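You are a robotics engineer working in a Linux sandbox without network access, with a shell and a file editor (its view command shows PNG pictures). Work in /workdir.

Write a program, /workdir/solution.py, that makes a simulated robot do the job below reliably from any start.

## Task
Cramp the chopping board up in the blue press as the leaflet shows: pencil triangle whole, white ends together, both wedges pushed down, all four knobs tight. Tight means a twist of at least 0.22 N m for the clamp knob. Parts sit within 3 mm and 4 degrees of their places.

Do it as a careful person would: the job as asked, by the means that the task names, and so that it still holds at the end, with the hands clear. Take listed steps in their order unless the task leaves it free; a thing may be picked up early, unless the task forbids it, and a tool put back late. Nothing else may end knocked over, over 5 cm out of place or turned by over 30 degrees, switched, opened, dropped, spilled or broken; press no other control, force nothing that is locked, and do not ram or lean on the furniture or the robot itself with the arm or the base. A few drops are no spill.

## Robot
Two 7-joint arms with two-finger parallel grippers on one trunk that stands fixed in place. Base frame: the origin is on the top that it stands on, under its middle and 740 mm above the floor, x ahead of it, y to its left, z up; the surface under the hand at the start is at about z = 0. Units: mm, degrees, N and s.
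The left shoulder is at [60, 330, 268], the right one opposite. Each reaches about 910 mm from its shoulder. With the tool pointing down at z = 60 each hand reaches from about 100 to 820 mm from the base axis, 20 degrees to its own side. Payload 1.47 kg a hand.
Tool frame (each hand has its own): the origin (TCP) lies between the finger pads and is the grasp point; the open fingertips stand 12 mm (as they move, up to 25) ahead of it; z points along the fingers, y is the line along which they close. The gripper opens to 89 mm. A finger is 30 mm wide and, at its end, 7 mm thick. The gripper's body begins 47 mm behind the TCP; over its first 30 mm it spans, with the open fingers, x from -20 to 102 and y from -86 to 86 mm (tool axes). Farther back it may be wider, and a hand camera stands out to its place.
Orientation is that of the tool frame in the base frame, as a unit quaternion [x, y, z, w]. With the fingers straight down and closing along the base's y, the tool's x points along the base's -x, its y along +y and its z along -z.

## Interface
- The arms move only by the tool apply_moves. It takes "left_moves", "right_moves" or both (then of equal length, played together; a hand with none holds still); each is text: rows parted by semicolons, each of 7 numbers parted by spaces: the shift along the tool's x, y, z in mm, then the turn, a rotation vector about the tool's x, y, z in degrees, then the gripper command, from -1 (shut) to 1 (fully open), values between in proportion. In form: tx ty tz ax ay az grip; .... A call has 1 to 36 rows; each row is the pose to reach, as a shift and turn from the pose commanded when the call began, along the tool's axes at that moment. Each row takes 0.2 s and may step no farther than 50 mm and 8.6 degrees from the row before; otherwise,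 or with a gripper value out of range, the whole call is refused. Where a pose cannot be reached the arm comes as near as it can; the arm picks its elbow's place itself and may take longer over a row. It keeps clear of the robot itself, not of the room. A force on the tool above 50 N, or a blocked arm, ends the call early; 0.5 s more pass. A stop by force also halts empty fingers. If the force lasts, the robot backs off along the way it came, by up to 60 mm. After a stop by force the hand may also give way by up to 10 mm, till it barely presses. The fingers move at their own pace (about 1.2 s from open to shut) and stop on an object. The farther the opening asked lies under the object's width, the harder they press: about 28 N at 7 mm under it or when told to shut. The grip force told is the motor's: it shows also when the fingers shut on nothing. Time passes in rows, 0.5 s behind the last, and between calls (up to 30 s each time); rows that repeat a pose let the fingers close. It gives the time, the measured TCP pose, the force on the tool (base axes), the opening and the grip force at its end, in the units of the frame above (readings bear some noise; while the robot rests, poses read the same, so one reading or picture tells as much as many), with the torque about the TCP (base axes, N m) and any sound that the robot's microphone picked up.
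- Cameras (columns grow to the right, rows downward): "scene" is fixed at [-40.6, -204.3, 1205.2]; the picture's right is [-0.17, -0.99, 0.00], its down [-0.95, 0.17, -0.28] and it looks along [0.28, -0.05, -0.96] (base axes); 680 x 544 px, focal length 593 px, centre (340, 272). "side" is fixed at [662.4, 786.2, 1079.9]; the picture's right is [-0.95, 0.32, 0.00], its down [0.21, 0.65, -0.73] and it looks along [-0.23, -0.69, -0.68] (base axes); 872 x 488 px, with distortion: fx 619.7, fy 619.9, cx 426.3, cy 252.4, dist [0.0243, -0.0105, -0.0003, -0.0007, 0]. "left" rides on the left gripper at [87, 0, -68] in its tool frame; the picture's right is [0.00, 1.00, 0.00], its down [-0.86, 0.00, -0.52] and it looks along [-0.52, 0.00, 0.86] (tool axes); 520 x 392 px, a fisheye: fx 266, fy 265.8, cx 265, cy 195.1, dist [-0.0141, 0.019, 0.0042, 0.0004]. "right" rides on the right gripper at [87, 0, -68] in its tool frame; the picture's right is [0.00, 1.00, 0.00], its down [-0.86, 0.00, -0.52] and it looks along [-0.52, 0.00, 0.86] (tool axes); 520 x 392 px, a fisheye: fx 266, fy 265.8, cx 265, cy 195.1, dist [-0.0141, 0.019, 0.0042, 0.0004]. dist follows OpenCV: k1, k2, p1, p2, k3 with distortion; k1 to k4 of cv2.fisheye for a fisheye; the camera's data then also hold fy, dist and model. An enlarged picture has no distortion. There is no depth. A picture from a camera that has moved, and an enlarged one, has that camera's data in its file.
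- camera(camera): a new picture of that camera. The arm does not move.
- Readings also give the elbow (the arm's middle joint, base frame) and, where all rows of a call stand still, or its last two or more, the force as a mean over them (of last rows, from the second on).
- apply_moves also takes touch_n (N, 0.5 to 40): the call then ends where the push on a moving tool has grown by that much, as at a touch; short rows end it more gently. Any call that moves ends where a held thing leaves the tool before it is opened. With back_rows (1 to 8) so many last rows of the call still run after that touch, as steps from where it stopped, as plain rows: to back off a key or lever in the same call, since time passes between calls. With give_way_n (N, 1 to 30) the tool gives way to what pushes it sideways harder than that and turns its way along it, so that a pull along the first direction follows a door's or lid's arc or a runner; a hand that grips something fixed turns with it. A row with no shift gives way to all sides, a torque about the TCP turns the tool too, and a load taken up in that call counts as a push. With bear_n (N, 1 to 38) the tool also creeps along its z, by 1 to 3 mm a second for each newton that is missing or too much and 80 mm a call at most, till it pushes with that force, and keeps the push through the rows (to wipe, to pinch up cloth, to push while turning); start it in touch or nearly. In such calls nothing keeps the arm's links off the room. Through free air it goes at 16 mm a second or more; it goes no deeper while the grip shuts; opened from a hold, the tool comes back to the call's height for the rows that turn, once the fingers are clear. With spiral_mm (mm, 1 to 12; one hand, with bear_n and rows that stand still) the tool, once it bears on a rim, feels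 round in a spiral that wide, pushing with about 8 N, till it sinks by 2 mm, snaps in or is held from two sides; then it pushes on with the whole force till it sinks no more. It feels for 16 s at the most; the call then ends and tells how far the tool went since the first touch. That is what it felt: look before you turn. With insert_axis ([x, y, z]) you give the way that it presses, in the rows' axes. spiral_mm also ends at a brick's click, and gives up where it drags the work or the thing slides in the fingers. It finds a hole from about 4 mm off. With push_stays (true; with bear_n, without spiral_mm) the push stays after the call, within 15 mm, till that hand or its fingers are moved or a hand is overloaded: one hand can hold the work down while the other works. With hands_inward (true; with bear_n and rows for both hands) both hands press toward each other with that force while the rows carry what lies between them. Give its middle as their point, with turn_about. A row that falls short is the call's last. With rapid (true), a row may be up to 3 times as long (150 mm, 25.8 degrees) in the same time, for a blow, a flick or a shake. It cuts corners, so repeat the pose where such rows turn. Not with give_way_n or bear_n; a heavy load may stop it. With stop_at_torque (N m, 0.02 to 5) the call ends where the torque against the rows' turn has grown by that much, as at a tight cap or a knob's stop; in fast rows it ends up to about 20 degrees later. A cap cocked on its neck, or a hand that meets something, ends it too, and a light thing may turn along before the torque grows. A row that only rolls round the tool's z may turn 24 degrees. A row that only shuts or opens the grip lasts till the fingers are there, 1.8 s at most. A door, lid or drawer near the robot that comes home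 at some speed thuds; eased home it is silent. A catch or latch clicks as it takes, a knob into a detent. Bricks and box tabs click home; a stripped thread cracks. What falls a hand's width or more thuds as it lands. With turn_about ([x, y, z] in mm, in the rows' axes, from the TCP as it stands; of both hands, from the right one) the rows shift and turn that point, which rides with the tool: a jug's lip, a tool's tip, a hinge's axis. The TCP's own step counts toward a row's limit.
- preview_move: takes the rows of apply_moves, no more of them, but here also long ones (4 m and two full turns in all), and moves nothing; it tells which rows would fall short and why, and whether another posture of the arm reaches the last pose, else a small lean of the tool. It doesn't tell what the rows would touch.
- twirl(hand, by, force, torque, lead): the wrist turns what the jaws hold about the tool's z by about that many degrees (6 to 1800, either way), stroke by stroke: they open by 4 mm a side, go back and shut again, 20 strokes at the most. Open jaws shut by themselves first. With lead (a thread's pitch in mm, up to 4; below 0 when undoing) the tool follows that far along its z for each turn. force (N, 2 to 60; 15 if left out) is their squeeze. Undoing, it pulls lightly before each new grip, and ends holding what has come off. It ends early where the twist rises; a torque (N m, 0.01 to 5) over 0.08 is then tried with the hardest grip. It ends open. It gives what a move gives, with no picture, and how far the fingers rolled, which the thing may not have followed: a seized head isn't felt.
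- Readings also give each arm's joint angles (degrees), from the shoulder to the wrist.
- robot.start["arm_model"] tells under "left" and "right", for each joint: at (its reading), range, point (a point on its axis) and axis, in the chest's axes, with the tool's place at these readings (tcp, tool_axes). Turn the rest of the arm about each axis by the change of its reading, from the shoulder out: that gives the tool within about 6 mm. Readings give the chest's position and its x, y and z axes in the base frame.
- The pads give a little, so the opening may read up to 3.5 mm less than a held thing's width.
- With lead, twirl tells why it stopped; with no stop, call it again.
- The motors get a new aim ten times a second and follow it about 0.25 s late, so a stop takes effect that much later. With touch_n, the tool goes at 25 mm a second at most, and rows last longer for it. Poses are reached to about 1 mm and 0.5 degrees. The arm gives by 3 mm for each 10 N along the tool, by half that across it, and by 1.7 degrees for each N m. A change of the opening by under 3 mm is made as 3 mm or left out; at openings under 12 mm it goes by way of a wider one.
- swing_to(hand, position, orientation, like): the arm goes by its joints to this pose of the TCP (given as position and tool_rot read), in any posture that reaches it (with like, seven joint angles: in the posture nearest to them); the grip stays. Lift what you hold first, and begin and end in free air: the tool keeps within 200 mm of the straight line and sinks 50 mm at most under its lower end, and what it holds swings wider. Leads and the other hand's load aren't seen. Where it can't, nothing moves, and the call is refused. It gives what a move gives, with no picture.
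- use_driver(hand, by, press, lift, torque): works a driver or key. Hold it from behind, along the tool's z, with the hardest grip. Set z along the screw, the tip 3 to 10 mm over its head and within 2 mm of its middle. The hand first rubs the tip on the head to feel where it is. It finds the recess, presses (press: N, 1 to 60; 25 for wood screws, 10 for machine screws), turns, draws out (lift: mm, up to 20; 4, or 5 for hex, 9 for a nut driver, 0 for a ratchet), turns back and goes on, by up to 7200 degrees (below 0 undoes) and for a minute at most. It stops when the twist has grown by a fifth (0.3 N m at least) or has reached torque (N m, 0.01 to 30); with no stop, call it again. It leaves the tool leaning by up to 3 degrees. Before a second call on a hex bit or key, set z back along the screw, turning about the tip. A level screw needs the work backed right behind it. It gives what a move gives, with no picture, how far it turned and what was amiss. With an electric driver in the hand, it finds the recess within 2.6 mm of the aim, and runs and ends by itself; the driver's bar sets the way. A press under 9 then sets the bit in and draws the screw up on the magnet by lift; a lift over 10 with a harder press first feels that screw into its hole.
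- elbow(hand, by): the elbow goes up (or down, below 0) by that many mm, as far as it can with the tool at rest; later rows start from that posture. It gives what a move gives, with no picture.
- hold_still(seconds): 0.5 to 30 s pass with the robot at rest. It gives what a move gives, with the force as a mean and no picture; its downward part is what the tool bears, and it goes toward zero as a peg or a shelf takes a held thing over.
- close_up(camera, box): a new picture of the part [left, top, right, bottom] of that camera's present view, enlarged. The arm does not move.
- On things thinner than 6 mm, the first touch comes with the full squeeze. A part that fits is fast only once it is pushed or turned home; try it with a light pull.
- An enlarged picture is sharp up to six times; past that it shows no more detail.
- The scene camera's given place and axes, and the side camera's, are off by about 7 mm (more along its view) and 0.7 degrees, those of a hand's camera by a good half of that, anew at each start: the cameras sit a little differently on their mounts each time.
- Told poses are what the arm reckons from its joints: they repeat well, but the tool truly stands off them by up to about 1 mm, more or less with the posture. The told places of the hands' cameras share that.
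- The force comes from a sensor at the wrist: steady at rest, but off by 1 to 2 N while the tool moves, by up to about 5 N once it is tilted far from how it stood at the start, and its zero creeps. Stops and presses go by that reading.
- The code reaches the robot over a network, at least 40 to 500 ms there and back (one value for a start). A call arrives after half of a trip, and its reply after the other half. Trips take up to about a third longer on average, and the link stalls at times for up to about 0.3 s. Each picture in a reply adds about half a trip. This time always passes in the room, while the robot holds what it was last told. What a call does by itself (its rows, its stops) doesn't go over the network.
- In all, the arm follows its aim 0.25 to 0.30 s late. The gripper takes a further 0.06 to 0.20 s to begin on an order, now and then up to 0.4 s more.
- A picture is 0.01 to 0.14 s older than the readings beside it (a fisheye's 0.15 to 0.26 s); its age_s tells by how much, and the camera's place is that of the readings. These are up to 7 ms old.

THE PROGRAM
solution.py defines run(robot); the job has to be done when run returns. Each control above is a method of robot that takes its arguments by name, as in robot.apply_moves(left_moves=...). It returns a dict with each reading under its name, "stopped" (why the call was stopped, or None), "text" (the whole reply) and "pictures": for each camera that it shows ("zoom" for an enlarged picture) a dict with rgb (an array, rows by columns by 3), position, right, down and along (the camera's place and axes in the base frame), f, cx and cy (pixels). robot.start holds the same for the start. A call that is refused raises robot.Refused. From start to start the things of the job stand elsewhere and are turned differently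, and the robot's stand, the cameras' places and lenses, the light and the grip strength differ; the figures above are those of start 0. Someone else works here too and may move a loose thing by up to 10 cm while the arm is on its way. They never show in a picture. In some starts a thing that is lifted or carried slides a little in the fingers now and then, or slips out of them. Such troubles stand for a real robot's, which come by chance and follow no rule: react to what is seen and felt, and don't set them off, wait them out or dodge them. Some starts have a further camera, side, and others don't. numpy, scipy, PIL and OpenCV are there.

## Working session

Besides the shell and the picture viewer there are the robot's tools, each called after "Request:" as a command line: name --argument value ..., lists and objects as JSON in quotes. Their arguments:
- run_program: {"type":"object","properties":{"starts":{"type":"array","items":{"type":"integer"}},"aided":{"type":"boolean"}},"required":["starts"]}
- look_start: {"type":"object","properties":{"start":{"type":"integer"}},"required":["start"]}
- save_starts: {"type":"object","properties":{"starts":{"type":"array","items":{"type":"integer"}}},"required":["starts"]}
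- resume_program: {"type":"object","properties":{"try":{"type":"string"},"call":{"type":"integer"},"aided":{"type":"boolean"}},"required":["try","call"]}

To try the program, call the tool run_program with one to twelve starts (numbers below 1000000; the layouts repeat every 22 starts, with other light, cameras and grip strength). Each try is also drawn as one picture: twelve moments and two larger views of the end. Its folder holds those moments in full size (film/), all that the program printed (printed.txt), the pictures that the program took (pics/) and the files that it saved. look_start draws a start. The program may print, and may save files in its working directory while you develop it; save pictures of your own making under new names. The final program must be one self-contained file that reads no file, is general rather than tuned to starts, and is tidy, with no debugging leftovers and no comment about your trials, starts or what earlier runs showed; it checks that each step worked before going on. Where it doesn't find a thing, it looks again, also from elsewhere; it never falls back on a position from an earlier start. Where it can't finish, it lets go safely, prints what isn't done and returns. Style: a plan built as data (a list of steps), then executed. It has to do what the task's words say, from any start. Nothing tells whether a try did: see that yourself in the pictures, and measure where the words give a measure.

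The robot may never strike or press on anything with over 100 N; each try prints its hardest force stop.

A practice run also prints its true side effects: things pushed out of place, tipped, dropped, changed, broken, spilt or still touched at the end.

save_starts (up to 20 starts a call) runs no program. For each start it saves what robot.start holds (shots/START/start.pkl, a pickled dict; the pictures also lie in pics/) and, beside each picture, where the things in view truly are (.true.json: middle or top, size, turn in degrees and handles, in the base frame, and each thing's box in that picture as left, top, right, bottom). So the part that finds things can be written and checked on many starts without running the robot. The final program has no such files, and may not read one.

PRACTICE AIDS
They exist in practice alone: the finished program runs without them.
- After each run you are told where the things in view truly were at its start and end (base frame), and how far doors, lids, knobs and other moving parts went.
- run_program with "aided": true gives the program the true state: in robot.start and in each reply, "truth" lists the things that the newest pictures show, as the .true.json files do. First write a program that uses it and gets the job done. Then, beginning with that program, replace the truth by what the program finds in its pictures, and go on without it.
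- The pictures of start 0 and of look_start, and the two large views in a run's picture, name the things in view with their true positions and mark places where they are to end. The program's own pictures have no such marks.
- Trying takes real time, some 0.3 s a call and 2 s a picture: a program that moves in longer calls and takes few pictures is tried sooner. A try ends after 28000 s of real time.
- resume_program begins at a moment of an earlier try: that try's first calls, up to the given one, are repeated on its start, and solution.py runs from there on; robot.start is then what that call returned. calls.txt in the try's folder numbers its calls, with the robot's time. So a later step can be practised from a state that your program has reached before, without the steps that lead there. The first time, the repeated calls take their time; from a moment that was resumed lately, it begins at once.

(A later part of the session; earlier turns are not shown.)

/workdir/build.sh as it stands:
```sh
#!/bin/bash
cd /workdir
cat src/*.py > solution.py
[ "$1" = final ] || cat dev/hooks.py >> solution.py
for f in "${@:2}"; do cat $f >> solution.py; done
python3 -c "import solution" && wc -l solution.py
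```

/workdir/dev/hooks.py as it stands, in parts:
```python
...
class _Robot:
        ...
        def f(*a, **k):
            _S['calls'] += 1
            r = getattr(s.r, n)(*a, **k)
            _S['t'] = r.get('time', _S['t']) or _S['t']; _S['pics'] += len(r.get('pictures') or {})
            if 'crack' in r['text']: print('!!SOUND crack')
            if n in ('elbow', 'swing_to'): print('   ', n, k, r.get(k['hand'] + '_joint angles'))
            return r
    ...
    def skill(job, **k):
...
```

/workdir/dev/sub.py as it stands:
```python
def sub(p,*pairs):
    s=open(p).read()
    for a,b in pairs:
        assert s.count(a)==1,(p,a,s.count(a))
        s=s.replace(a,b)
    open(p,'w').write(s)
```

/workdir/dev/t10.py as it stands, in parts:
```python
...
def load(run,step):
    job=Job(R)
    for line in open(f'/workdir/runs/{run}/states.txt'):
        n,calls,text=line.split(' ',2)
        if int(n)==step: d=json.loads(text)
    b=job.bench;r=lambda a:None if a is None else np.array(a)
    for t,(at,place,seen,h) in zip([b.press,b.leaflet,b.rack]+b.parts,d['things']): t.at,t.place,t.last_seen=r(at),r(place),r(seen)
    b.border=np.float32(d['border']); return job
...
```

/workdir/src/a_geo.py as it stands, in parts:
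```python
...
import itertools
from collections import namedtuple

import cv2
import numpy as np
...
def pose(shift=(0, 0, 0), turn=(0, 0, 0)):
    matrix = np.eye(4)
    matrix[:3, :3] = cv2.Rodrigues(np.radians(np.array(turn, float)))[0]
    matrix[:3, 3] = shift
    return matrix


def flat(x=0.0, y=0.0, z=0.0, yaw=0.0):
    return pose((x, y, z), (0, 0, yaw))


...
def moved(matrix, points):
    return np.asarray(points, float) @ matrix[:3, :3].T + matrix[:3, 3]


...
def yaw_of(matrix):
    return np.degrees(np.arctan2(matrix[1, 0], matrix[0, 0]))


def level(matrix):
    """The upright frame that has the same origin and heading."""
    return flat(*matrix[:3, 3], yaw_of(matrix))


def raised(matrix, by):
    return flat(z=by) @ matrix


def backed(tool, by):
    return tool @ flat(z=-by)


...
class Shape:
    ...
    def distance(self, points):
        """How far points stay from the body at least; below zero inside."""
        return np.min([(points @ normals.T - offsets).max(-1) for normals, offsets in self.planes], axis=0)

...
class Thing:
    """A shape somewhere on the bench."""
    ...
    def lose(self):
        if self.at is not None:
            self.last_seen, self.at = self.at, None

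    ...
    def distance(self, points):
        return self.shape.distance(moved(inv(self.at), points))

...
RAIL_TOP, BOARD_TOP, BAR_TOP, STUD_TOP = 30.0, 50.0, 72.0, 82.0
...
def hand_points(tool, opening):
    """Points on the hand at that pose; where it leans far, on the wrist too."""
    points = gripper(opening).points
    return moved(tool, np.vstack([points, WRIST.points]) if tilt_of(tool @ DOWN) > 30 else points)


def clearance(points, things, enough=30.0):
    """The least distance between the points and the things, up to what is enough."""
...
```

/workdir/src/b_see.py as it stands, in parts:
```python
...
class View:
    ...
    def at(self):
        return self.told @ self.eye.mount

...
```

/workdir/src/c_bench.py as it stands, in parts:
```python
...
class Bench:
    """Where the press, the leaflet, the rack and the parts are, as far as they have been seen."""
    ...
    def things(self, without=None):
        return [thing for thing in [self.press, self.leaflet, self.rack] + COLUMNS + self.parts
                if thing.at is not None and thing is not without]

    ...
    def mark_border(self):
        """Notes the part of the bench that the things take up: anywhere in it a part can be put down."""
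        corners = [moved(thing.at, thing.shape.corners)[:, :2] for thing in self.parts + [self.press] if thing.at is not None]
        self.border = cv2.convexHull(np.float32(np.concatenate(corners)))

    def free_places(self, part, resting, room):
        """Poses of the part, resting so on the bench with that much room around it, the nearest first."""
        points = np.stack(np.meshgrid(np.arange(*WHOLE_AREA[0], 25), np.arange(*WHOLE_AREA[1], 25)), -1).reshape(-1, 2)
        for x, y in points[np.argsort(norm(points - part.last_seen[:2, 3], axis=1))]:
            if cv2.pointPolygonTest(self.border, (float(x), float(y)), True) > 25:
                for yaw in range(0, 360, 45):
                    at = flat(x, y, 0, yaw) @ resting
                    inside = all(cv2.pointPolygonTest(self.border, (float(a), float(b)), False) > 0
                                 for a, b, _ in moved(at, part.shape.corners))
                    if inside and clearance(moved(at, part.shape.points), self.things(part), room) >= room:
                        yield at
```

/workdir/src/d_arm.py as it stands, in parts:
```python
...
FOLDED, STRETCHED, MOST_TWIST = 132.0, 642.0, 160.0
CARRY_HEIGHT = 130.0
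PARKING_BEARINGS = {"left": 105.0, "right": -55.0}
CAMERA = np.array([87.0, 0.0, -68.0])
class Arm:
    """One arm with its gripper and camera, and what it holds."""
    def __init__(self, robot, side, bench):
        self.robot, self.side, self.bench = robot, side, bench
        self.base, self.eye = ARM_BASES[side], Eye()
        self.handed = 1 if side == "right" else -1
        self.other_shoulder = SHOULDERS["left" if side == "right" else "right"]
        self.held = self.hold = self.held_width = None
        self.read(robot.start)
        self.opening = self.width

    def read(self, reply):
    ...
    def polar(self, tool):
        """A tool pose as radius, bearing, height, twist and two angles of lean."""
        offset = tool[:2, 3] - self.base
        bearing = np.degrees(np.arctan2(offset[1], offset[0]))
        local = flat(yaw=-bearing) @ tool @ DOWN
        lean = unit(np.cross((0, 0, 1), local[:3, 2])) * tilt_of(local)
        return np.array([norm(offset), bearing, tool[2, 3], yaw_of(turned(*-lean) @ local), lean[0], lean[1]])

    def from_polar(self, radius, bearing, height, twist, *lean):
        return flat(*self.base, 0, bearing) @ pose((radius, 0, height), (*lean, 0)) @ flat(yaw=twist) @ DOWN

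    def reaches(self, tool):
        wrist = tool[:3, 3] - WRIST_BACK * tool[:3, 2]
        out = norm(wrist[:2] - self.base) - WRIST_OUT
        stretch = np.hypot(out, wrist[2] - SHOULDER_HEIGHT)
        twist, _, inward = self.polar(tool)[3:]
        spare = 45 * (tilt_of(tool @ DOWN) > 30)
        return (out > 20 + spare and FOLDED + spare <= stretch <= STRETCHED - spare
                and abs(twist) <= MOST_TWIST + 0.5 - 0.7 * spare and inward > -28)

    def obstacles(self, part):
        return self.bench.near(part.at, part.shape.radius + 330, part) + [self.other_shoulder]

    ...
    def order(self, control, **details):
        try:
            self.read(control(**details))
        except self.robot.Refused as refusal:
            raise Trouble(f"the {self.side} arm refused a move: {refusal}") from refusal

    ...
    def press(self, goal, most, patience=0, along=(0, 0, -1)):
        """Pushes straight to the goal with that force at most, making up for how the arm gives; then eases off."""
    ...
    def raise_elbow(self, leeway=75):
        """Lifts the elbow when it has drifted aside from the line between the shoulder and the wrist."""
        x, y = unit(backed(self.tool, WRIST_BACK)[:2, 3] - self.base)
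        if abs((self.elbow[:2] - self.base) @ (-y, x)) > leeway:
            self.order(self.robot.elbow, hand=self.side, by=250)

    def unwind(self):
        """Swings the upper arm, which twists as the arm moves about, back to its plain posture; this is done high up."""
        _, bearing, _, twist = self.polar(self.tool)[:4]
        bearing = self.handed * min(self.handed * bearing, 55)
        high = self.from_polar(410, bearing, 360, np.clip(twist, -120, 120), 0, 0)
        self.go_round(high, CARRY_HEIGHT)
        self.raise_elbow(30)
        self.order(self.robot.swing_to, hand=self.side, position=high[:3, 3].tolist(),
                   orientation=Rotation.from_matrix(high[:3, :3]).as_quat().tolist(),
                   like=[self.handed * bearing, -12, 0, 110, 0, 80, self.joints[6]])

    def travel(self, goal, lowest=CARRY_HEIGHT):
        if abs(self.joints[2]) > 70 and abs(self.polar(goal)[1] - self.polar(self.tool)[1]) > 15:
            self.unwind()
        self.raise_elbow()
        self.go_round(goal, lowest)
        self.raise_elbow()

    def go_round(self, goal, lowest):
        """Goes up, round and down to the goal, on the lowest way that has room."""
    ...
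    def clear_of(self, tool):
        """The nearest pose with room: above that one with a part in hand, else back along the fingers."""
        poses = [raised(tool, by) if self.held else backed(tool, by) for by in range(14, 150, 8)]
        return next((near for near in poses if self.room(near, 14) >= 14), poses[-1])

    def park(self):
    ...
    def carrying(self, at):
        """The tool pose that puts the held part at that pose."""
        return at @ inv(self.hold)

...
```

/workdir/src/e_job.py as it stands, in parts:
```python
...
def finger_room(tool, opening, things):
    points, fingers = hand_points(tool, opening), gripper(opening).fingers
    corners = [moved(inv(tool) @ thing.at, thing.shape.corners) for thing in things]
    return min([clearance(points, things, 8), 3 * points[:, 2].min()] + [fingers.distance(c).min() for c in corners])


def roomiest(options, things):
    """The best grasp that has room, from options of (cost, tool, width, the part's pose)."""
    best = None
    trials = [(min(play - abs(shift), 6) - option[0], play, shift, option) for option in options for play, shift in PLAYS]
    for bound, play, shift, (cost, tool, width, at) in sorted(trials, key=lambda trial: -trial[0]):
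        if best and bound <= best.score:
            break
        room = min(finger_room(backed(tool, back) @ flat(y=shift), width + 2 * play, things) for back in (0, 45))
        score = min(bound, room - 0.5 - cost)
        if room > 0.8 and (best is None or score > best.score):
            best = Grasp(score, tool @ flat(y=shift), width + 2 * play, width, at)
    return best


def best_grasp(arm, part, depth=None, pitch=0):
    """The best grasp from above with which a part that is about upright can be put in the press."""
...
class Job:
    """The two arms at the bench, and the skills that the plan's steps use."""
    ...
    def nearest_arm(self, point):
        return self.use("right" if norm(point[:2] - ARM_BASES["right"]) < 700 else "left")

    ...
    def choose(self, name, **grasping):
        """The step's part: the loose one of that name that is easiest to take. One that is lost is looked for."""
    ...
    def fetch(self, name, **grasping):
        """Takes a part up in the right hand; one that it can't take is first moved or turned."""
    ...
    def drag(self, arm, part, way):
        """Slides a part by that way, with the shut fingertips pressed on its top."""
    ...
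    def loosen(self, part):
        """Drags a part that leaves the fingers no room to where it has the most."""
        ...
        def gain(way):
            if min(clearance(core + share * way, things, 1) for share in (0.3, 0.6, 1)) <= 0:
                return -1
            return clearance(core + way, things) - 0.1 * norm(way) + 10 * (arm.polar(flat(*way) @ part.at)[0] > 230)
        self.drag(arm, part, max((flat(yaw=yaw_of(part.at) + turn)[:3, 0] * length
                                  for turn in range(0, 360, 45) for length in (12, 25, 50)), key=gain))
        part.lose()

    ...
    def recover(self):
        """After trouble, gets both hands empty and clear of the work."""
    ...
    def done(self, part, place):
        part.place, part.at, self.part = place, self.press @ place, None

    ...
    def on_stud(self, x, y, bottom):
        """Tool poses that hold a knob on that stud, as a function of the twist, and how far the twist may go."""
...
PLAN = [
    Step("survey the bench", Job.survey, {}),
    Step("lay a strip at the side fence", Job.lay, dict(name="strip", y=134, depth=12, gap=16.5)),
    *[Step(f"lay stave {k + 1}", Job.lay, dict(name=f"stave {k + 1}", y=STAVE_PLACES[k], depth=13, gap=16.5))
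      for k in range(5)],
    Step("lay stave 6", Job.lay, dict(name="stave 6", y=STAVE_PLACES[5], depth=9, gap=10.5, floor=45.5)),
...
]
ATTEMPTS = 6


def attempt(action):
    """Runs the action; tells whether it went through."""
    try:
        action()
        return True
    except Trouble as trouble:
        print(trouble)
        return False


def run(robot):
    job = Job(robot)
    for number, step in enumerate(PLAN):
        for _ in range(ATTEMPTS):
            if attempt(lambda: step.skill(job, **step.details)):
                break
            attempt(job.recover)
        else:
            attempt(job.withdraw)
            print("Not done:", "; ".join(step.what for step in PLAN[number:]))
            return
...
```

```bash
cd /workdir && grep -v '^$' runs/025_start9/printed.txt | grep -B6 -A22 'finger met' | grep -v elbow | cut -c1-170; echo; grep -v '^$' runs/025_start6/printed.txt | grep -B8 -A3 'finger met' | grep -v elbow | cut -c1-200; cat dev/off.py | head -50
```

```text
#149   locate(right stave 4(210.2,125.5,10.0 y-1.3 t0.0) -1.28) -> True stave 4(211.1,123.2,10.0 y-1.3 t0.0)
#149 t336 >> pick_up(right stave 4(211.1,123.2,10.0 y-1.3 t0.0) G[5.9 (231.0,122.8,30.5 y-1.3 t0.0) o58])
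#151   travel(right (231.0,122.8,60.5 y-1.3 t0.0)) -> None err[ 0.4 -0.5  0.2] q[ 71.  18.  -2. 125.   0.  38.  70.]
#152   grip(right 58.00) -> None | (231.4,122.3,60.9 y-1.1 t0.3) f[-0.2  0.   0.1] m[ 1 -5 -1] w58.0
#153   feel(right (231.0,122.8,30.5 y-1.3 t0.0) 5 5) -> True | (231.2,122.9,40.2 y-1.1 t0.3) f[-1.2 -0.9  1.9] m[ 4 -9  1] w58.0
#153   lose(stave 4(211.1,123.2,10.0 y-1.3 t0.0)) -> None 
!!TROUBLE a finger met something beside the stave 4
#153 t348 >> recover()
#154 t350 ===== 5 lay stave 4 {'name': 'stave 4', 'y': np.float64(-13.0), 'depth': 13, 'gap': 16.5} real391
#154 t350 >> search(stave 4None)
#154 t350 >> search_near(stave 4None [211.1 123.2  10. ])
#155   travel(right (237.6,123.2,226.3 y0.0 t20.0)) -> None err[-0.3  0.5 -0.3] q[ 74.  -0.   2. 120. -24.  57.  89.]
#156   look(right) ->  pic29
#158   travel(right (217.0,147.9,226.3 y180.0 t20.0)) -> None err[-0.6  0.3  0.8] q[  60.   13.    5.  101.   17.   76. -121.]
#159   look(right) ->  pic30
#160   travel(right (227.1,49.6,226.3 y180.0 t20.0)) -> None err[ 0.5 -1.  -1.3] q[  55.   -2.    2.  120.   18.   74. -130.]
#161   look(right) ->  pic31
#161   find_fallen(stave 4None [] [[-71.77,493.88],[-159.60,406.05]]) -> [[0.96,(129.3,142.7,10.0 y-1.5 t0.0)],[0.96,(129.3,142.7,10.0 y-1.5 t0.0)],[0.96,(129.3,142.7,10.
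#162   travel(right (220.2,167.3,155.3 y180.0 t20.0)) -> None err[-0.   0.9 -0.1] q[  61.   20.    4.  103.   18.   66. -123.]
#163   look(right) ->  pic32
#164   travel(right (104.4,92.7,305.3 y180.0 t20.0)) -> None err[ 0.6 -0.6  0.2] q[  64.   -7.    9.  113.   20.   81. -112.]
#165   look(right) ->  pic33
#166   travel(right (230.3,69.1,155.3 y180.0 t20.0)) -> None err[-1.   0.4 -0.2] q[  54.    6.    5.  122.   18.   64. -131.]
#167   look(right) ->  pic34
#167   find_fallen(stave 4None [] [[-13.56,272.09],[-0.12,285.52]]) -> [[0.97,(129.2,142.7,10.0 y-1.5 t0.0)],[0.97,(129.2,142.7,10.0 y-1.5 t0.0)],[0.97,(129.2,142.7,10.0 
#167   search_near(stave 4None [211.1 123.2  10. ]) -> True 
#167 t372 >> fetch(stave 4 depth=13)
#168   travel(right (187.7,141.2,136.3 y178.5 t20.0)) -> None err[-0.3  0.   0.2] q[  62.   15.    5.  114.   20.   60. -123.]
#169   look(right) ->  pic35

#212 t483 >> spare_place(right stave 4(302.7,13.1,19.2 y-176.4 t27.1) (0.0,0.0,29.5 y-180.0 t34.9) (0.0,0.0,110.0 y0.0 t90.0) 1 {'depth': 13})
#212   lose(stave 4(302.7,13.1,19.2 y-176.4 t27.1)) -> None 
#212   spare_place(right stave 4(302.7,13.1,19.2 y-176.4 t27.1) (0.0,0.0,29.5 y-180.0 t34.9) (0.0,0.0,110.0 y0.0 t90.0) 1 {'depth': 13}) -> (300.0,25.0,110.0 y180.0 t90.0) 
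#212 t483 >> pick_up(right stave 4(302.7,13.1,19.2 y-176.4 t27.1) G[-0.0 (320.3,3.1,40.7 y21.3 t43.2) o53])
#214   travel(right (320.3,3.1,102.7 y21.3 t43.2)) -> None err[ 0.1 -0.4  0.5] q[ 50.  17. -18. 122.  45.  72.  -6.]
#215   grip(right 53.00) -> None | (320.4,2.7,103.3 y21.4 t43.0) f[-1.6 -0.3  0.9] m[ -3 -27 -14] w53.2 part(-26.6,275.9,93.5 y21.3 t43.0)
#216   feel(right (320.3,3.1,40.7 y21.3 t43.2) 5 5) -> True | (319.6,3.6,54.2 y21.4 t43.0) f[-1.8 -0.2  0.8] m[ -3 -27 -13] w53.2 part(-27.4,276.8,44.4 y21.3 t43.0)
#216   lose(stave 4(302.7,13.1,19.2 y-176.4 t27.1)) -> None 
!!TROUBLE a finger met something beside the stave 4
#216 t497 >> recover()
#217 t500 >> put_aside(right)
#217 t500 >> spare_place(right stave 4None (-20.5,0.0,27.6 y-0.0 t0.0) (0.0,0.0,10.0 y0.0 t0.0) 0 {})
import glob,json,sys,time,numpy as np,cv2
from PIL import Image
exec(open('/workdir/src/a_geo.py').read()+open('/workdir/src/b_see.py').read()+open('/workdir/src/b_see2.py').read()+open('/workdir/src/c_bench.py').read())
np.set_printoptions(precision=2,suppress=True,linewidth=170)
NOM=pose((86.5,0,-68));NOM[:3,:3]=np.array([[0,1,0],[-.856,0,-.517],[-.517,0,.856]]).T
def loadv(f,eye,opening=89):
    d=json.load(open(f.replace('.png','.json')));d['rgb']=np.array(Image.open(f).convert('RGB'))
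    T=pose(d['position']);T[:3,:3]=np.array([d['right'],d['down'],d['along']]).T
    return View(d,eye,T@inv(NOM),opening)
def load007(s):
    fs=[f for f in sorted(glob.glob(f'/workdir/runs/007_start{s}/pics/*t.png')) if '000_' not in f]
    E={'left':Eye(),'right':Eye()}
    V=[loadv(f,E['left' if 'left' in f else 'right']) for f in fs]
    E['right'].learn_tint(V[:3]);E['left'].learn_tint(V[6:8])
    return E,V
def draw(view,items,z=2,gam=.7):
    im=cv2.resize(np.uint8(255*(view.rgb/255)**gam),None,fx=z,fy=z,interpolation=cv2.INTER_CUBIC)
    for shape,at in items:
        m,d,w,_,_=outline(shape,view,at,())
        for p,t,ww in zip(m,d,w):
            a=(view.pixels(moved(at,[p]))[0]+.5)*z-.5
            cv2.circle(im,tuple(np.int32(a*8)),7,(255,255,0) if ww>.3 else (0,255,255),-1,cv2.LINE_AA,3)
    return im
def grid(ims,cols,out='/workdir/v/m.png'):
    ims=list(ims)+[0*ims[0]]*(-len(ims)%cols)
    Image.fromarray(np.vstack([np.hstack(ims[i:i+cols]) for i in range(0,len(ims),cols)])).save(out)
def cal007(s):
    A=((0,800),(-1000,500))
    E,V=load007(s);S=V[:3]+V[6:8]
    sc,x,y,yaw=spot(plan_view('press',S,A,20),A,rectangle(234,389),np.arange(-30,31,2),1,(100,100))[0]
    P1,f=settle(PRESS,flat(x-7.5,y,0,yaw),V[:3],(9,7,5,3,2))
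    for h,vs in (('right',V[:6]),('left',V[6:])): P2,f=calibrate(E[h],vs,P1)
    return E,V,P2
def ortho(v,c,h,half=70,k=3):
    x,y=np.meshgrid(np.arange(half,-half,-1/k),np.arange(half,-half,-1/k),indexing='ij')
    im=v.sample(v.rgb,np.stack([x+c[0],y+c[1],0*x+h],-1))
    im=np.uint8(255*(im/max(im.max(),1))**.6)
    for g in range(0,2*half+1,10):
        im[min(g*k,len(im)-1),:6]=255;im[:6,min(g*k,len(im)-1)]=255
    im[half*k,:14]=255;im[:14,half*k]=255
    return im
def state(run,step):
    for line in open(f'/workdir/runs/{run}/states.txt'):
        n,calls,text=line.split(' ',2)
        if int(n)==step: d=json.loads(text)
    b=Bench();r=lambda a:None if a is None else np.array(a)
    for t,(at,place,seen,h) in zip([b.press,b.leaflet,b.rack]+b.parts,d['things']): t.at,t.place,t.last_seen=r(at),r(place),r(seen)
    b.border=np.float32(d['border']);E={}
    for s,(m,t) in zip(('left','right'),d['eyes']):
        E[s]=Eye();E[s].mount,E[s].tint,E[s].calibrated=r(m),r(t),True
```

```bash
cd /workdir && cat dev/sub.py && python3 - <<'E'
import sys; sys.path.insert(0,'dev')
from sub import sub
sub('src/d_arm.py',
("""        self.held = self.hold = self.held_width = None
""","""        self.held = self.hold = self.held_width = None
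        self.missed = []
"""),
("""        return (out > 20 + spare and FOLDED + spare <= stretch <= STRETCHED - spare
                and abs(twist) <= MOST_TWIST + 0.5 - 0.7 * spare and inward > -28)
""","""        return (out > 20 + spare and FOLDED + spare <= stretch <= STRETCHED - spare
                and abs(twist) <= MOST_TWIST + 0.5 - 0.7 * spare and inward > -28
                and not any(norm(way[:2, 3]) < 25 and abs(way[2, 3]) < 70 and np.trace(way[:3, :3]) > 2.75
                            for way in (inv(goal) @ tool for goal in self.missed)))
"""),
("""        high = self.from_polar(410, bearing, 360, np.clip(twist, -120, 120), 0, 0)
        self.go_round(high, CARRY_HEIGHT)
        self.raise_elbow(30)
        self.order(self.robot.swing_to, hand=self.side, position=high[:3, 3].tolist(),
                   orientation=Rotation.from_matrix(high[:3, :3]).as_quat().tolist(),
                   like=[self.handed * bearing, -12, 0, 110, 0, 80, self.joints[6]])

    def travel(self, goal, lowest=CARRY_HEIGHT):
        if abs(self.joints[2]) > 70 and abs(self.polar(goal)[1] - self.polar(self.tool)[1]) > 15:
            self.unwind()
        self.raise_elbow()
        self.go_round(goal, lowest)
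        self.raise_elbow()
""","""        high = self.from_polar(UPRIGHT_RADIUS, bearing, 360, np.clip(twist, -120, 120), 0, 0)
        self.go_round(high, CARRY_HEIGHT)
        self.raise_elbow(30)
        with suppress(self.robot.Refused):
            self.read(self.robot.swing_to(hand=self.side, position=high[:3, 3].tolist(),
                                          orientation=Rotation.from_matrix(high[:3, :3]).as_quat().tolist(),
                                          like=[self.handed * bearing, 0, 0, 95, 0, 85, self.joints[6]]))

    def travel(self, goal, lowest=CARRY_HEIGHT):
        \"\"\"Goes to the goal through free air; a goal that the empty hand misses is not chosen again.\"\"\"
        if abs(self.joints[2]) > 70 and abs(self.polar(goal)[1] - self.polar(self.tool)[1]) > 15:
            self.unwind()
        self.raise_elbow()
        missed = self.missed
        self.missed = missed if self.held else missed + [goal]
        self.go_round(goal, lowest)
        self.missed = missed
        self.raise_elbow()
"""),
("CARRY_HEIGHT = 130.0\n","CARRY_HEIGHT, UPRIGHT_RADIUS = 130.0, 480.0\n"),
)
sub('src/a_geo.py',
("from collections import namedtuple\n","from collections import namedtuple\nfrom contextlib import suppress\n"),
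('''def level(matrix):
    """The upright frame that has the same origin and heading."""
    return flat(*matrix[:3, 3], yaw_of(matrix))


''',''))
sub('src/e_job.py',
("""        room = min(finger_room(backed(tool, back) @ flat(y=shift), width + 2 * play, things) for back in (0, 45))
""","""        way_in = tool, backed(tool, 45), raised(backed(tool, 45), max(CARRY_HEIGHT - 40 - tool[2, 3], 0))
        room = min(finger_room(near @ flat(y=shift), width + 2 * play, things) for near in way_in)
"""),
('''ATTEMPTS = 6


def attempt(action):
    """Runs the action; tells whether it went through."""
    try:
        action()
        return True
    except Trouble as trouble:
        print(trouble)
        return False


def run(robot):
    job = Job(robot)
    for number, step in enumerate(PLAN):
        for _ in range(ATTEMPTS):
            if attempt(lambda: step.skill(job, **step.details)):
                break
            attempt(job.recover)
        else:
            attempt(job.withdraw)
''','''ATTEMPTS = 8


def attempt(action, *subjects, **details):
    """Runs the action; tells whether it went through."""
    try:
        action(*subjects, **details)
        return True
    except Trouble as trouble:
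        print(trouble)
        return False


def run(robot):
    job = Job(robot)
    for number, step in enumerate(PLAN):
        if not any((tries == 0 or attempt(job.recover)) and attempt(step.skill, job, **step.details)
                   for tries in range(ATTEMPTS)):
            attempt(job.withdraw)
'''))
sub('dev/hooks.py',
("""def attempt(action):
    def act():
        try: action()
""","""def attempt(action, *a, **k):
    def act():
        try: action(*a, **k)
"""))
E
grep -n 'level(' src/*.py; cat resume.sh; python3 -c "
import json; t=json.load(open('truth.json')); print(type(t), list(t)[:3] if isinstance(t,dict) else len(t)); k=list(t)[0]; print(t[k] if isinstance(t,dict) else t[0])" | cut -c1-900
```

```text
def sub(p,*pairs):
    s=open(p).read()
    for a,b in pairs:
        assert s.count(a)==1,(p,a,s.count(a))
        s=s.replace(a,b)
    open(p,'w').write(s)
#!/bin/bash
# resume.sh RUNDIR STEP [extra files]
cd /workdir
python3 - "$1" "$2" <<'P'
import sys,glob,os
run,step=sys.argv[1],int(sys.argv[2])
f=glob.glob(f'runs/{run}/**/states.txt',recursive=True)[0]
for line in open(f):
    n,calls,text=line.split(' ',2)
    if int(n)==step:
        open('dev/_resume.py','w').write(f"\n_S['state']={text.strip()!r}\n_S['calls']={calls}\nPLAN=PLAN[{step+int(os.environ.get('SHIFT',0))}:]\n")
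        print('resume',run,'call',calls)
P
./build.sh dev dev/_resume.py "${@:3}"
<class 'dict'> ['0', '1', '2']
[{'name': 'marked stave', 'centre': [238.0, -575.0, 10.0], 'size': [34.0, 220.0, 20.0], 'yaw': 104.0, 'tilt': 0, 'foot_top_z': [0.0, 20.0], 'box': [-35, -29, 54, 99]}, {'name': 'marked stave', 'centre': [241.0, -19.0, 10.0], 'size': [44.0, 220.0, 20.0], 'yaw': 86.0, 'tilt': 0, 'foot_top_z': [0.0, 20.0], 'box': [245, -98, 293, 35]}, {'name': 'marked stave', 'centre': [214.0, -490.0, 10.0], 'size': [38.0, 220.0, 20.0], 'yaw': -94.0, 'tilt': 0, 'foot_top_z': [0.0, 20.0], 'box': [-32, -79, 89, 87]}, {'name': 'marked stave', 'centre': [247.0, 131.0, 10.0], 'size': [46.0, 220.0, 20.0], 'yaw': -90.0, 'tilt': 0, 'foot_top_z': [0.0, 20.0], 'box': [320, -93, 422, 55]}, {'name': 'marked stave', 'centre': [265.0, -664.0, 10.0], 'size': [36.0, 220.0, 20.0], 'yaw': 93.0, 'tilt': 0, 'foot_top_z': [0.0, 20.0], 'box': [-37, 19, 17, 111]}, {'name': 'marked stave', 'centre': [259.0, 49.0, 10.0], 'size': [4
```

```bash
cd /workdir && python3 -c "
import json; t=json.load(open('truth.json'))
for x in t['0'][5:]: print({k:x[k] for k in ('name','centre','size','yaw')})" | cut -c1-150; head -1 runs/025_start1/states.txt | cut -c1-700; cat > dev/t_plan.py <<'E'
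import sys,json,time,pickle,numpy as np
src=''.join(open(f'/workdir/src/{f}.py').read() for f in 'a_geo b_see b_see2 c_bench d_arm e_job'.split())
exec(src)
T=json.load(open('/workdir/truth.json'))
class R:
    Refused=KeyError
    start=pickle.load(open('/workdir/shots/0/start.pkl','rb'))
def play(self,rows,**o):
    r=rows[-1]; self.tool=self.tool@pose(r[:3],r[3:]); self.stopped=''
    self.width=max(self.opening,getattr(self,'stop',0)); self.joints[6]=-self.handed*self.polar(self.tool)[3]
    return False
Arm.play=play; Arm.raise_elbow=lambda s,l=0:None; Arm.look=lambda s:None; Arm.check_hold=lambda s:None
Arm.bear=lambda s,*a,**k:False
Bench.refresh=lambda s,v:None
_pick=pick_up
def pick_up(arm,part,grasp):
    arm.stop=grasp.width; _pick(arm,part,grasp)
_let=Arm.let_go
def let_go(s,m): s.stop=0; _let(s,m)
Arm.let_go=let_go
def search(s,part): part.at=getattr(part,'dragged',None) if getattr(part,'dragged',None) is not None else part.last_seen
Job.search=search
log=[]
for n in ('rearrange','loosen'):
    def w(f,n):
        def g(s,p,*a): log.append(f'{n}:{p.name}({p.at[0,3]:.0f},{p.at[1,3]:.0f})'); return f(s,p,*a)
        return g
    setattr(Job,n,w(getattr(Job,n),n))
def build(s):
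    job=Job(R); b=job.bench
    ends={'0':(265,-270)}
    true=json.load(open(f'/workdir/dev/press.json'))[str(s)]
    b.press.at=flat(*true); b.leaflet.at=b.press.at@flat(285,0); b.rack.at=b.press.at@flat(178,290)
    for t in T[str(s)]:
        kind={'marked stave':'stave','green packing strip':'strip','clamping bar':'bar','red wedge':'wedge','clamp knob':'knob'}.get(t['name'])
        if not kind: continue
        p=next(p for p in b.parts if p.kind==kind and p.at is None and (kind!='stave' or p.shape.size[1]==t['size'][0]))
        p.at=flat(*t['centre'],t['yaw']+(90 if kind=='stave' else 0))
    b.mark_border(); return job
def trial(s,seed,reach):
    rng=np.random.default_rng(seed); job=build(s); b=job.bench; log.clear()
    for step in PLAN:
        d=step.details; n=step.skill.__name__
        if n=='lay': name,g=d['name'],dict(depth=d['depth'])
        elif n=='wedge': name,g='wedge',{}
        elif n=='bar': name,g='bar',dict(pitch=d['pitch'])
        elif n=='start_knob': name,g='knob',{}
        else: continue
        part=job.choose(name,**g)
        for _ in range(30 if reach else 0):
            a=rng.uniform(0,7); at=flat(*(rng.uniform(30,reach)*np.array([np.cos(a),np.sin(a)])))@part.at@flat(yaw=rng.uniform(-15,15))
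            if clearance(moved(at,part.shape.points),b.things(part),5)>=5 and moved(at,part.shape.corners)[:,0].min()>40:
                part.at=at; break
        place={'lay':lambda:flat(0,d['y'],40),'wedge':lambda:flat(d['x'],-134,51,-90),'bar':lambda:flat(d['x'],0,61,-90),'start_knob':lambda:flat(d['x'],d['y'],87)}[n]()
        def act():
            job.fetch(name,**g); arm=job.arm
            if n=='start_knob':
                tw,lim=job.on_stud(d['x'],d['y'],STUD_TOP); arm.travel(raised(tw(lim),25))
            else: arm.travel(arm.carrying(b.press.at@flat(z=70 if n=='lay' else 45)@place))
            arm.held=None; arm.stop=0; job.done(part,place)
        for k in range(5):
            try:
                if k: job.recover()
                act(); break
            except Trouble as t: log.append(f'!{t}[{name} {None if part.at is None else part.at[:2,3].round()}]')
        else: log.append('FAILED'); break
    print(s,seed,log,flush=True)
if __name__=='__main__':
    reach=float(sys.argv[1])
    for s in eval(sys.argv[2]): trial(s,s+int(sys.argv[3]),reach)
E
ls shots | head -30 | tr '\n' ' '; ls shots/0 shots/0/pics; python3 -c "
import json; t=json.load(open('/workdir/truth.json')); print({x['name'] for x in t['0']})"
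```

```text
{'name': 'marked stave', 'centre': [259.0, 49.0, 10.0], 'size': [42.0, 220.0, 20.0], 'yaw': -91.0}
{'name': 'green packing strip', 'centre': [437.0, -165.0, 9.0], 'size': [16.0, 200.0, 18.0], 'yaw': -19.0}
{'name': 'clamping bar', 'centre': [297.0, 191.0, 11.0], 'size': [380.0, 28.0, 22.0], 'yaw': -2.0}
{'name': 'red wedge', 'centre': [589.0, 13.0, 30.0], 'size': [18.0, 30.0, 60.0], 'yaw': 21.0}
{'name': 'green packing strip', 'centre': [441.0, -428.0, 9.0], 'size': [16.0, 200.0, 18.0], 'yaw': 19.0}
{'name': 'clamping bar', 'centre': [485.0, -821.0, 11.0], 'size': [380.0, 28.0, 22.0], 'yaw': -174.0}
{'name': 'red wedge', 'centre': [327.0, 264.0, 30.0], 'size': [18.0, 30.0, 60.0], 'yaw': -160.0}
{'name': 'clamp knob', 'centre': [425.0, -747.0, 15.0], 'size': [35.0, 35.0, 30.0], 'yaw': 9.0}
{'name': 'clamp knob', 'centre': [531.0, -565.0, 15.0], 'size': [35.0, 35.0, 30.0], 'yaw': 93.0}
{'name': 'clamp knob', 'centre': [556.0, -679.0, 15.0], 'size': [35.0, 35.0, 30.0], 'yaw': -150.0}
{'name': 'clamp knob', 'centre': [426.0, 126.0, 15.0], 'size': [35.0, 35.0, 30.0], 'yaw': -119.0}
1 46 {"things": [[[[1.0, 0.00034, 0.0, 314.5017], [-0.00034, 1.0, 0.0, -270.34189], [0.0, 0.0, 1.0, 0.0], [0.0, 0.0, 0.0, 1.0]], null, null, null], [[[0.99936, -0.03567, 0.0, 595.12704], [0.03567, 0.99936, 0.0, -287.73528], [0.0, 0.0, 1.0, 0.0], [0.0, 0.0, 0.0, 1.0]], null, null, null], [[[1.0, -0.00131, 0.0, 490.31525], [0.00131, 1.0, 0.0, 25.47699], [0.0, 0.0, 1.0, 0.0], [0.0, 0.0, 0.0, 1.0]], null, null, null], [[[0.99791, 0.06467, 0.0, 266.08546], [-0.06467, 0.99791, 0.0, -557.78888], [0.0, 0.0, 1.0, 10.0], [0.0, 0.0, 0.0, 1.0]], null, null, null], [[[-0.99971, 0.02415, 0.0, 330.83584], [-0.02415, -0.99971, 0.0, -9.09028], [0.0, 0.0, 1.0, 10.0], [0.0, 0.0, 0.0, 1.0]], null, null, null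], 
0 1 10 11 12 13 14 15 16 17 18 19 2 3 4 5 6 7 8 9 shots/0:
pics
start.pkl

shots/0/pics:
000_left.json
000_left.png
000_left.true.json
000_right.json
000_right.png
000_right.true.json
000_scene.json
000_scene.png
000_scene.true.json
000_side.json
000_side.png
000_side.true.json
{'marked stave', 'red wedge', 'clamp knob', 'green packing strip', 'clamping bar'}
```

```bash
cd /workdir && cat > dev/_p.py <<'E'
import sys; sys.argv=['x']; exec(open('/workdir/dev/t_plan.py').read().split("if __name__")[0])
out={}
for s in range(20):
    res=[]
    for c in ((265,-270),(315,-270),(265,-220),(315,-220)):
        json.dump({str(s):c},open('/workdir/dev/press.json','w'))
        b=build(s).bench
        res.append((round(sum(min(0,clearance(moved(p.at,p.shape.points),[b.press,b.leaflet,b.rack],5)) for p in b.parts),1),c))
    out[str(s)]=max(res,key=lambda r:r[0])[1]; print(s,[r[0] for r in res],end='; ')
json.dump(out,open('/workdir/dev/press.json','w'))
E
python3 dev/_p.py; echo; (time python3 dev/t_plan.py 0 'range(0,20,2)' 0 > v/a.txt) 2>&1 | grep real & python3 dev/t_plan.py 0 'range(1,20,2)' 0 > v/b.txt; wait; cat v/a.txt v/b.txt | cut -c1-300
```

```text
0 [np.float64(-12.0), np.float64(-12.0), np.float64(-16.9), np.float64(-14.0)]; 1 [np.float64(-52.8), np.float64(-24.0), np.float64(-82.6), np.float64(-63.2)]; 2 [np.float64(-29.8), np.float64(-12.0), np.float64(-33.7), np.float64(-20.0)]; 3 [np.float64(-33.3), np.float64(-21.3), np.float64(-91.3), np.float64(-68.5)]; 4 [np.float64(-45.3), np.float64(-12.0), np.float64(-55.4), np.float64(-26.4)]; 5 [np.float64(-22.0), np.float64(-12.0), np.float64(-33.0), np.float64(-20.3)]; 6 [np.float64(-41.2), np.float64(-18.1), np.float64(-57.3), np.float64(-26.1)]; 7 [np.float64(-30.0), np.float64(-12.0), np.float64(-20.0), np.float64(-20.0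)]; 8 [np.float64(-12.0), np.float64(-6.0), np.float64(-20.0), np.float64(-19.7)]; 9 [np.float64(-45.5), np.float64(-12.0), np.float64(-27.2), np.float64(-14.0)]; 10 [np.float64(-19.7), np.float64(-6.0), np.float64(-26.0), np.float64(-14.0)]; 11 [np.float64(-12.0), np.float64(-19.3), np.float64(-20.0), np.float64(-27.3)]; 12 [np.float64(-13.3), np.float64(-6.0), np.float64(-18.8), np.float64(-11.3)]; 13 [np.float64(-45.6), np.float64(-24.0), np.float64(-45.4), np.float64(-34.0)]; 14 [np.float64(-23.3), np.float64(-11.7), np.float64(-18.0), np.float64(-6.0)]; 15 [np.float64(-46.9), np.float64(-32.0), np.float64(-42.5), np.float64(-24.0)]; 16 [np.float64(-38.2), np.float64(-16.4), np.float64(-37.8), np.float64(-12.0)]; 17 [np.float64(-39.0), np.float64(-24.0), np.float64(-42.0), np.float64(-32.0)]; 18 [np.float64(-18.3), np.float64(-6.0), np.float64(-31.2), np.float64(-14.0)]; 19 [np.float64(-36.0), np.float64(-24.0), np.float64(-44.0), np.float64(-36.3)]; 
real	1m8.056s
0 0 []
2 2 ['rearrange:knob(557,181)']
4 4 []
6 6 ['rearrange:knob(504,269)']
8 8 []
10 10 []
12 12 ['rearrange:wedge(500,290)', 'rearrange:knob(676,-509)']
14 14 ['rearrange:wedge(504,255)']
16 16 ['rearrange:bar(543,296)', 'rearrange:knob(590,161)']
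18 18 []
1 1 ['rearrange:knob(666,-21)']
3 3 ['rearrange:wedge(670,-52)', 'loosen:wedge(670,-52)', '!the wedge is out of reach[wedge [670. -52.]]', 'rearrange:wedge(670,-52)', 'loosen:wedge(670,-52)', '!the wedge is out of reach[wedge [670. -52.]]', 'rearrange:wedge(670,-52)', 'loosen:wedge(670,-52)', '!the wedge is out of reach[wedge [670
5 5 ['rearrange:knob(672,75)']
7 7 []
9 9 []
11 11 []
13 13 []
15 15 []
17 17 []
19 19 ['rearrange:strip(493,-285)', 'loosen:strip(493,-285)', 'rearrange:strip(505,-286)', 'loosen:strip(505,-286)', 'rearrange:strip(517,-288)', 'loosen:strip(517,-288)', 'rearrange:strip(529,-289)', 'loosen:strip(529,-289)', 'rearrange:strip(541,-291)', 'loosen:strip(541,-291)', 'rearrange:strip(5
```

```bash
cd /workdir && sed -i "s/(90 if kind=='stave' else 0)/(90 if kind in ('stave','strip') else 0)/" dev/t_plan.py && sed -i 's/\[r\[0\] for r in res\]/[float(r[0]) for r in res]/' dev/_p.py && python3 dev/_p.py; echo; (time python3 dev/t_plan.py 0 'range(0,20,2)' 0 > v/a.txt) 2>&1 | grep real & python3 dev/t_plan.py 0 'range(1,20,2)' 0 > v/b.txt; wait; cat v/a.txt v/b.txt | grep -v '\[\]' | cut -c1-300
```

```text
0 [0.0, -12.0, -10.9, -20.0]; 1 [-18.9, 0.0, -48.6, -39.2]; 2 [-5.8, 0.0, -9.7, -8.0]; 3 [-9.3, -9.3, -67.3, -56.5]; 4 [-9.3, 0.0, -19.4, -14.4]; 5 [-4.0, 0.0, -15.0, -8.3]; 6 [-5.2, 0.0, -21.3, -8.0]; 7 [0.0, 0.0, -8.0, -8.0]; 8 [0.0, -6.0, -8.0, -19.7]; 9 [-25.3, 0.0, -15.0, -8.0]; 10 [-1.7, 0.0, -8.0, -8.0]; 11 [0.0, -13.3, -8.0, -21.3]; 12 [-7.1, 0.0, -18.3, -11.3]; 13 [-15.5, 0.0, -22.6, -10.0]; 14 [-9.1, -15.4, 0.0, 0.0]; 15 [-16.9, -8.0, -12.5, 0.0]; 16 [-10.4, -14.4, -4.0, 0.0]; 17 [-15.0, 0.0, -18.0, -8.0]; 18 [-4.4, 0.0, -17.3, -8.0]; 19 [-6.0, 0.0, -14.0, -12.3]; 
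real	1m6.946s
2 2 ['rearrange:knob(557,181)']
6 6 ['rearrange:knob(504,269)']
12 12 ['rearrange:wedge(500,290)', 'rearrange:knob(676,-509)']
14 14 ['rearrange:wedge(504,255)']
16 16 ['rearrange:bar(543,296)', 'rearrange:knob(590,161)']
1 1 ['rearrange:knob(666,-21)']
3 3 ['rearrange:wedge(515,-211)', 'rearrange:wedge(670,-52)', 'loosen:wedge(670,-52)', '!the wedge is out of reach[wedge [670. -52.]]', 'rearrange:wedge(670,-52)', 'loosen:wedge(670,-52)', '!the wedge is out of reach[wedge [670. -52.]]', 'rearrange:wedge(670,-52)', 'loosen:wedge(670,-52)', '!the wed
5 5 ['rearrange:knob(672,75)']
```

```bash
cd /workdir && python3 - <<'E'
import json,glob
p=json.load(open('dev/press.json'))
for f in sorted(glob.glob('runs/02[2-5]_start*/states.txt')):
    s=f.split('start')[1].split('/')[0]
    l=open(f).readline()
    if not l: continue
    d=json.loads(l.split(' ',2)[2]); t=d['things']
    g=lambda a:None if a is None else (round(a[0][3]),round(a[1][3]))
    print(s,p[s],g(t[0][0]),g(t[1][0]),g(t[2][0]),end=' | ')
    p[s]=g(t[0][0])
json.dump(p,open('dev/press.json','w'))
E
echo; (python3 dev/t_plan.py 100 'range(0,20,2)' 100; python3 dev/t_plan.py 100 'range(0,20,2)' 200) > v/a.txt 2>&1 & (python3 dev/t_plan.py 100 'range(1,20,2)' 100; python3 dev/t_plan.py 100 'range(1,20,2)' 200) > v/b.txt 2>&1; wait; cat v/a.txt v/b.txt | grep -E '!|loosen|Error' | cut -c1-400; cat v/a.txt v/b.txt | wc -l
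```

```text
0 [265, -270] (265, -271) (540, -248) (440, 25) | 12 [315, -270] (313, -269) (566, -199) (489, 25) | 3 [265, -270] (316, -269) (575, -317) (489, 26) | 4 [315, -270] (314, -269) (589, -254) (490, 26) | 5 [315, -270] (315, -270) (576, -191) (490, 25) | 8 [265, -270] (266, -270) (541, -246) (441, 26) | 5 (315, -270) (315, -270) (576, -191) (490, 25) | 5 (315, -270) (315, -270) (576, -191) (490, 25) | 1 [315, -270] (315, -270) (595, -288) (490, 25) | 10 [315, -270] (315, -270) (594, -324) (490, 26) | 13 [315, -270] (314, -270) (576, -304) (490, 26) | 2 [315, -270] (316, -270) (591, -226) (491, 25) | 6 [315, -270] (315, -270) (582, -218) (490, 25) | 9 [315, -270] (314, -271) (567, -204) (489, 25) | 
18 118 ['!the right arm has no clear way[bar [322. 259.]]', '!the right arm has no clear way[bar [322. 259.]]', '!the right arm has no clear way[bar [322. 259.]]', '!the right arm has no clear way[bar [322. 259.]]', '!the right arm has no clear way[bar [322. 259.]]', 'FAILED']
14 214 ['rearrange:stave 2(296,58)', 'loosen:stave 2(296,58)', 'rearrange:bar(487,387)', 'rearrange:knob(603,185)']
5 105 ['rearrange:strip(357,-562)', 'loosen:strip(357,-562)', 'rearrange:strip(369,-562)', 'loosen:strip(369,-562)', 'rearrange:strip(381,-563)', 'loosen:strip(381,-563)', 'rearrange:strip(393,-564)', 'loosen:strip(393,-564)', 'rearrange:strip(405,-565)', 'loosen:strip(405,-565)', 'rearrange:strip(417,-565)', 'loosen:strip(417,-565)', 'rearrange:strip(429,-566)', 'loosen:strip(429,-566)', 'rearran
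15 115 ['rearrange:stave 5(317,-623)', 'loosen:stave 5(317,-623)', 'rearrange:wedge(587,-92)', 'rearrange:bar(427,334)']
13 213 ['rearrange:stave 4(269,142)', 'loosen:stave 4(269,142)']
19 219 ['rearrange:stave 4(300,248)', 'loosen:stave 4(300,248)', 'rearrange:bar(437,298)']
40
```

```bash
cd /workdir && cat > dev/_p.py <<'E'
import sys,traceback; sys.argv=['x']; exec(open('/workdir/dev/t_plan.py').read().split("if __name__")[0])
g=Arm.go_round
def gr(s,goal,low):
    try: g(s,goal,low)
    except Trouble:
        print('held',s.held and s.held.name,'from',s.polar(s.tool).round(),'to',s.polar(goal).round(), [f.name for f in traceback.extract_stack()][-6:-1])
        for T_ in (s.tool,raised(s.tool,max(0,130-s.tool[2,3])),goal):
            pts=hand_points(T_,28)
            if s.held: pts=np.vstack([pts,moved(T_@s.hold,s.held.shape.points)])
            print([(t.name,round(float(t.distance(pts).min()))) for t in s.bench.things(s.held)+[s.other_shoulder] if t.distance(pts).min()<16])
        raise
Arm.go_round=gr
trial(18,118,100)
E
python3 dev/_p.py | cut -c1-250 | head -20
```

```text
held None from [601.  62. 267.  43.  14. -15.] to [614.  70. 163. -54. -20. -15.] ['act', 'fetch', 'pick_up', 'pick_up', 'travel']
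[]
[]
[('shoulder', -12)]
held None from [601.  62. 267.  43.  14. -15.] to [614.  70. 163. -54. -20. -15.] ['act', 'fetch', 'pick_up', 'pick_up', 'travel']
[]
[]
[('shoulder', -12)]
held None from [601.  62. 267.  43.  14. -15.] to [614.  70. 163. -54. -20. -15.] ['act', 'fetch', 'pick_up', 'pick_up', 'travel']
[]
[]
[('shoulder', -12)]
held None from [601.  62. 267.  43.  14. -15.] to [614.  70. 163. -54. -20. -15.] ['act', 'fetch', 'pick_up', 'pick_up', 'travel']
[]
[]
[('shoulder', -12)]
held None from [601.  62. 267.  43.  14. -15.] to [614.  70. 163. -54. -20. -15.] ['act', 'fetch', 'pick_up', 'pick_up', 'travel']
[]
[]
[('shoulder', -12)]
```

```bash
cd /workdir && python3 - <<'E'
import sys; sys.path.insert(0,'dev')
from sub import sub
sub('src/d_arm.py',
("abs(way[2, 3]) < 70","abs(way[2, 3]) < 150"),
("""        return next((near for near in poses if self.room(near, 14) >= 14), poses[-1])
""","""        return max(poses, key=lambda near: self.room(near, 14))
"""))
sub('src/e_job.py',
("""            return clearance(core + way, things) - 0.1 * norm(way) + 10 * (arm.polar(flat(*way) @ part.at)[0] > 230)
        self.drag(arm, part, max((flat(yaw=yaw_of(part.at) + turn)[:3, 0] * length
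                                  for turn in range(0, 360, 45) for length in (12, 25, 50)), key=gain))
""","""            there = Thing(part.name, part.kind, part.shape, flat(*way) @ part.at)
            grasp = best_grasp(arm, there, like=part)
            return (clearance(core + way, things) - 0.03 * norm(way) + 10 * (arm.polar(there.at)[0] > 230)
                    + (20 + 2 * grasp.score if grasp else 0))
        self.drag(arm, part, max((flat(yaw=yaw_of(part.at) + turn)[:3, 0] * length
                                  for turn in range(0, 360, 45) for length in (12, 25, 50, 90, 140)), key=gain))
"""))
E
grep -n 'def loosen' -A22 src/e_job.py
```

```text
319:    def loosen(self, part):
320-        """Drags a part that leaves the fingers no room to where it has the most."""
321-        arm, things = self.nearest_arm(part.at[:3, 3]), self.bench.things(part)
322-        core = moved(part.at, part.shape.points * (1 - 3 / part.shape.size))
323-        core = core[core[:, 2] > core[:, 2].min() + 4]
324-
325-        def gain(way):
326-            if min(clearance(core + share * way, things, 1) for share in (0.3, 0.6, 1)) <= 0:
327-                return -1
328-            there = Thing(part.name, part.kind, part.shape, flat(*way) @ part.at)
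329-            grasp = best_grasp(arm, there, like=part)
330-            return (clearance(core + way, things) - 0.03 * norm(way) + 10 * (arm.polar(there.at)[0] > 230)
331-                    + (20 + 2 * grasp.score if grasp else 0))
332-        self.drag(arm, part, max((flat(yaw=yaw_of(part.at) + turn)[:3, 0] * length
333-                                  for turn in range(0, 360, 45) for length in (12, 25, 50, 90, 140)), key=gain))
334-        part.lose()
335-
336-    def put_aside(self, arm):
337-        """Puts the held part down, to be looked at afresh: it may not have sat in the fingers as it seemed to."""
338-        part = arm.held
339-        for moves, resting in ways_down(part, arm.hold, arm.width):
340-            place = self.spare_place(arm, part, arm.hold, resting, moves, {})
341-            if place is not None:
```

```bash
cd /workdir && python3 - <<'E'
import sys; sys.path.insert(0,'dev')
from sub import sub
s=open('src/e_job.py').read()
a=s.index('    def loosen'); b=s.index('    def put_aside')
s=s[:a]+'''    def loosen(self, part):
        """Drags a part that leaves the fingers no room to where it has the most."""
        arm, things, lying = self.nearest_arm(part.at[:3, 3]), self.bench.things(part), part.at
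        core = moved(lying, part.shape.points * (1 - 3 / part.shape.size))
        core = core[core[:, 2] > core[:, 2].min() + 4]

        def gain(way):
            part.at = flat(*way) @ lying
            if (min(clearance(core + share * way, things, 1) for share in np.linspace(0.2, 1, 6)) <= 0
                    or self.bench.inside(part.at[:2, 3]) < min(self.bench.inside(lying[:2, 3]), 0)):
                return -100
            grasp = best_grasp(arm, part)
            return (clearance(core + way, things) - 0.05 * norm(way) + 10 * (arm.polar(part.at)[0] > 230)
                    + (20 + 2 * grasp.score if grasp else 0))
        way = max((flat(yaw=yaw_of(lying) + turn)[:3, 0] * length
                   for turn in range(0, 360, 45) for length in (12, 25, 50, 90, 140)), key=gain)
        part.at = lying
        self.drag(arm, part, way)
        part.lose()

'''+s[b:]
open('src/e_job.py','w').write(s)
sub('src/c_bench.py',
('''    def free_places(self, part, resting, room):''','''    def inside(self, point):
        """How far the point lies within the border."""
        return cv2.pointPolygonTest(self.border, (float(point[0]), float(point[1])), True)

    def free_places(self, part, resting, room):'''),
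('''            if cv2.pointPolygonTest(self.border, (float(x), float(y)), True) > 25:
''','''            if self.inside((x, y)) > 25:
'''),
('''                    inside = all(cv2.pointPolygonTest(self.border, (float(a), float(b)), False) > 0
                                 for a, b, _ in moved(at, part.shape.corners))
                    if inside and clearance(moved(at, part.shape.points), self.things(part), room) >= room:
''','''                    if (min(map(self.inside, moved(at, part.shape.corners))) > 0
                            and clearance(moved(at, part.shape.points), self.things(part), room) >= room):
'''))
E
sed -i 's/b.leaflet.at=b.press.at@flat(285,0)/b.leaflet.at=b.press.at@flat(270,10)/' dev/t_plan.py
(python3 dev/t_plan.py 100 'range(0,20,2)' 100; python3 dev/t_plan.py 100 'range(0,20,2)' 300) > v/a.txt 2>&1 & (python3 dev/t_plan.py 100 'range(1,20,2)' 100; python3 dev/t_plan.py 100 'range(1,20,2)' 300) > v/b.txt 2>&1; wait; cat v/a.txt v/b.txt | grep -E '!|loosen|Error' | cut -c1-400; cat v/a.txt v/b.txt | wc -l
```

```text
4 304 ['rearrange:stave 4(367,147)', 'loosen:stave 4(367,147)', 'rearrange:wedge(693,106)', 'rearrange:knob(596,141)']
5 105 ['rearrange:strip(357,-562)', 'loosen:strip(357,-562)', 'rearrange:knob(771,86)']
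15 115 ['rearrange:stave 5(317,-623)', 'loosen:stave 5(317,-623)', 'rearrange:bar(427,334)', 'rearrange:knob(644,-451)', 'rearrange:knob(683,151)']
40
```

```bash
cd /workdir && ./build.sh dev
```

```text
2013 solution.py
```

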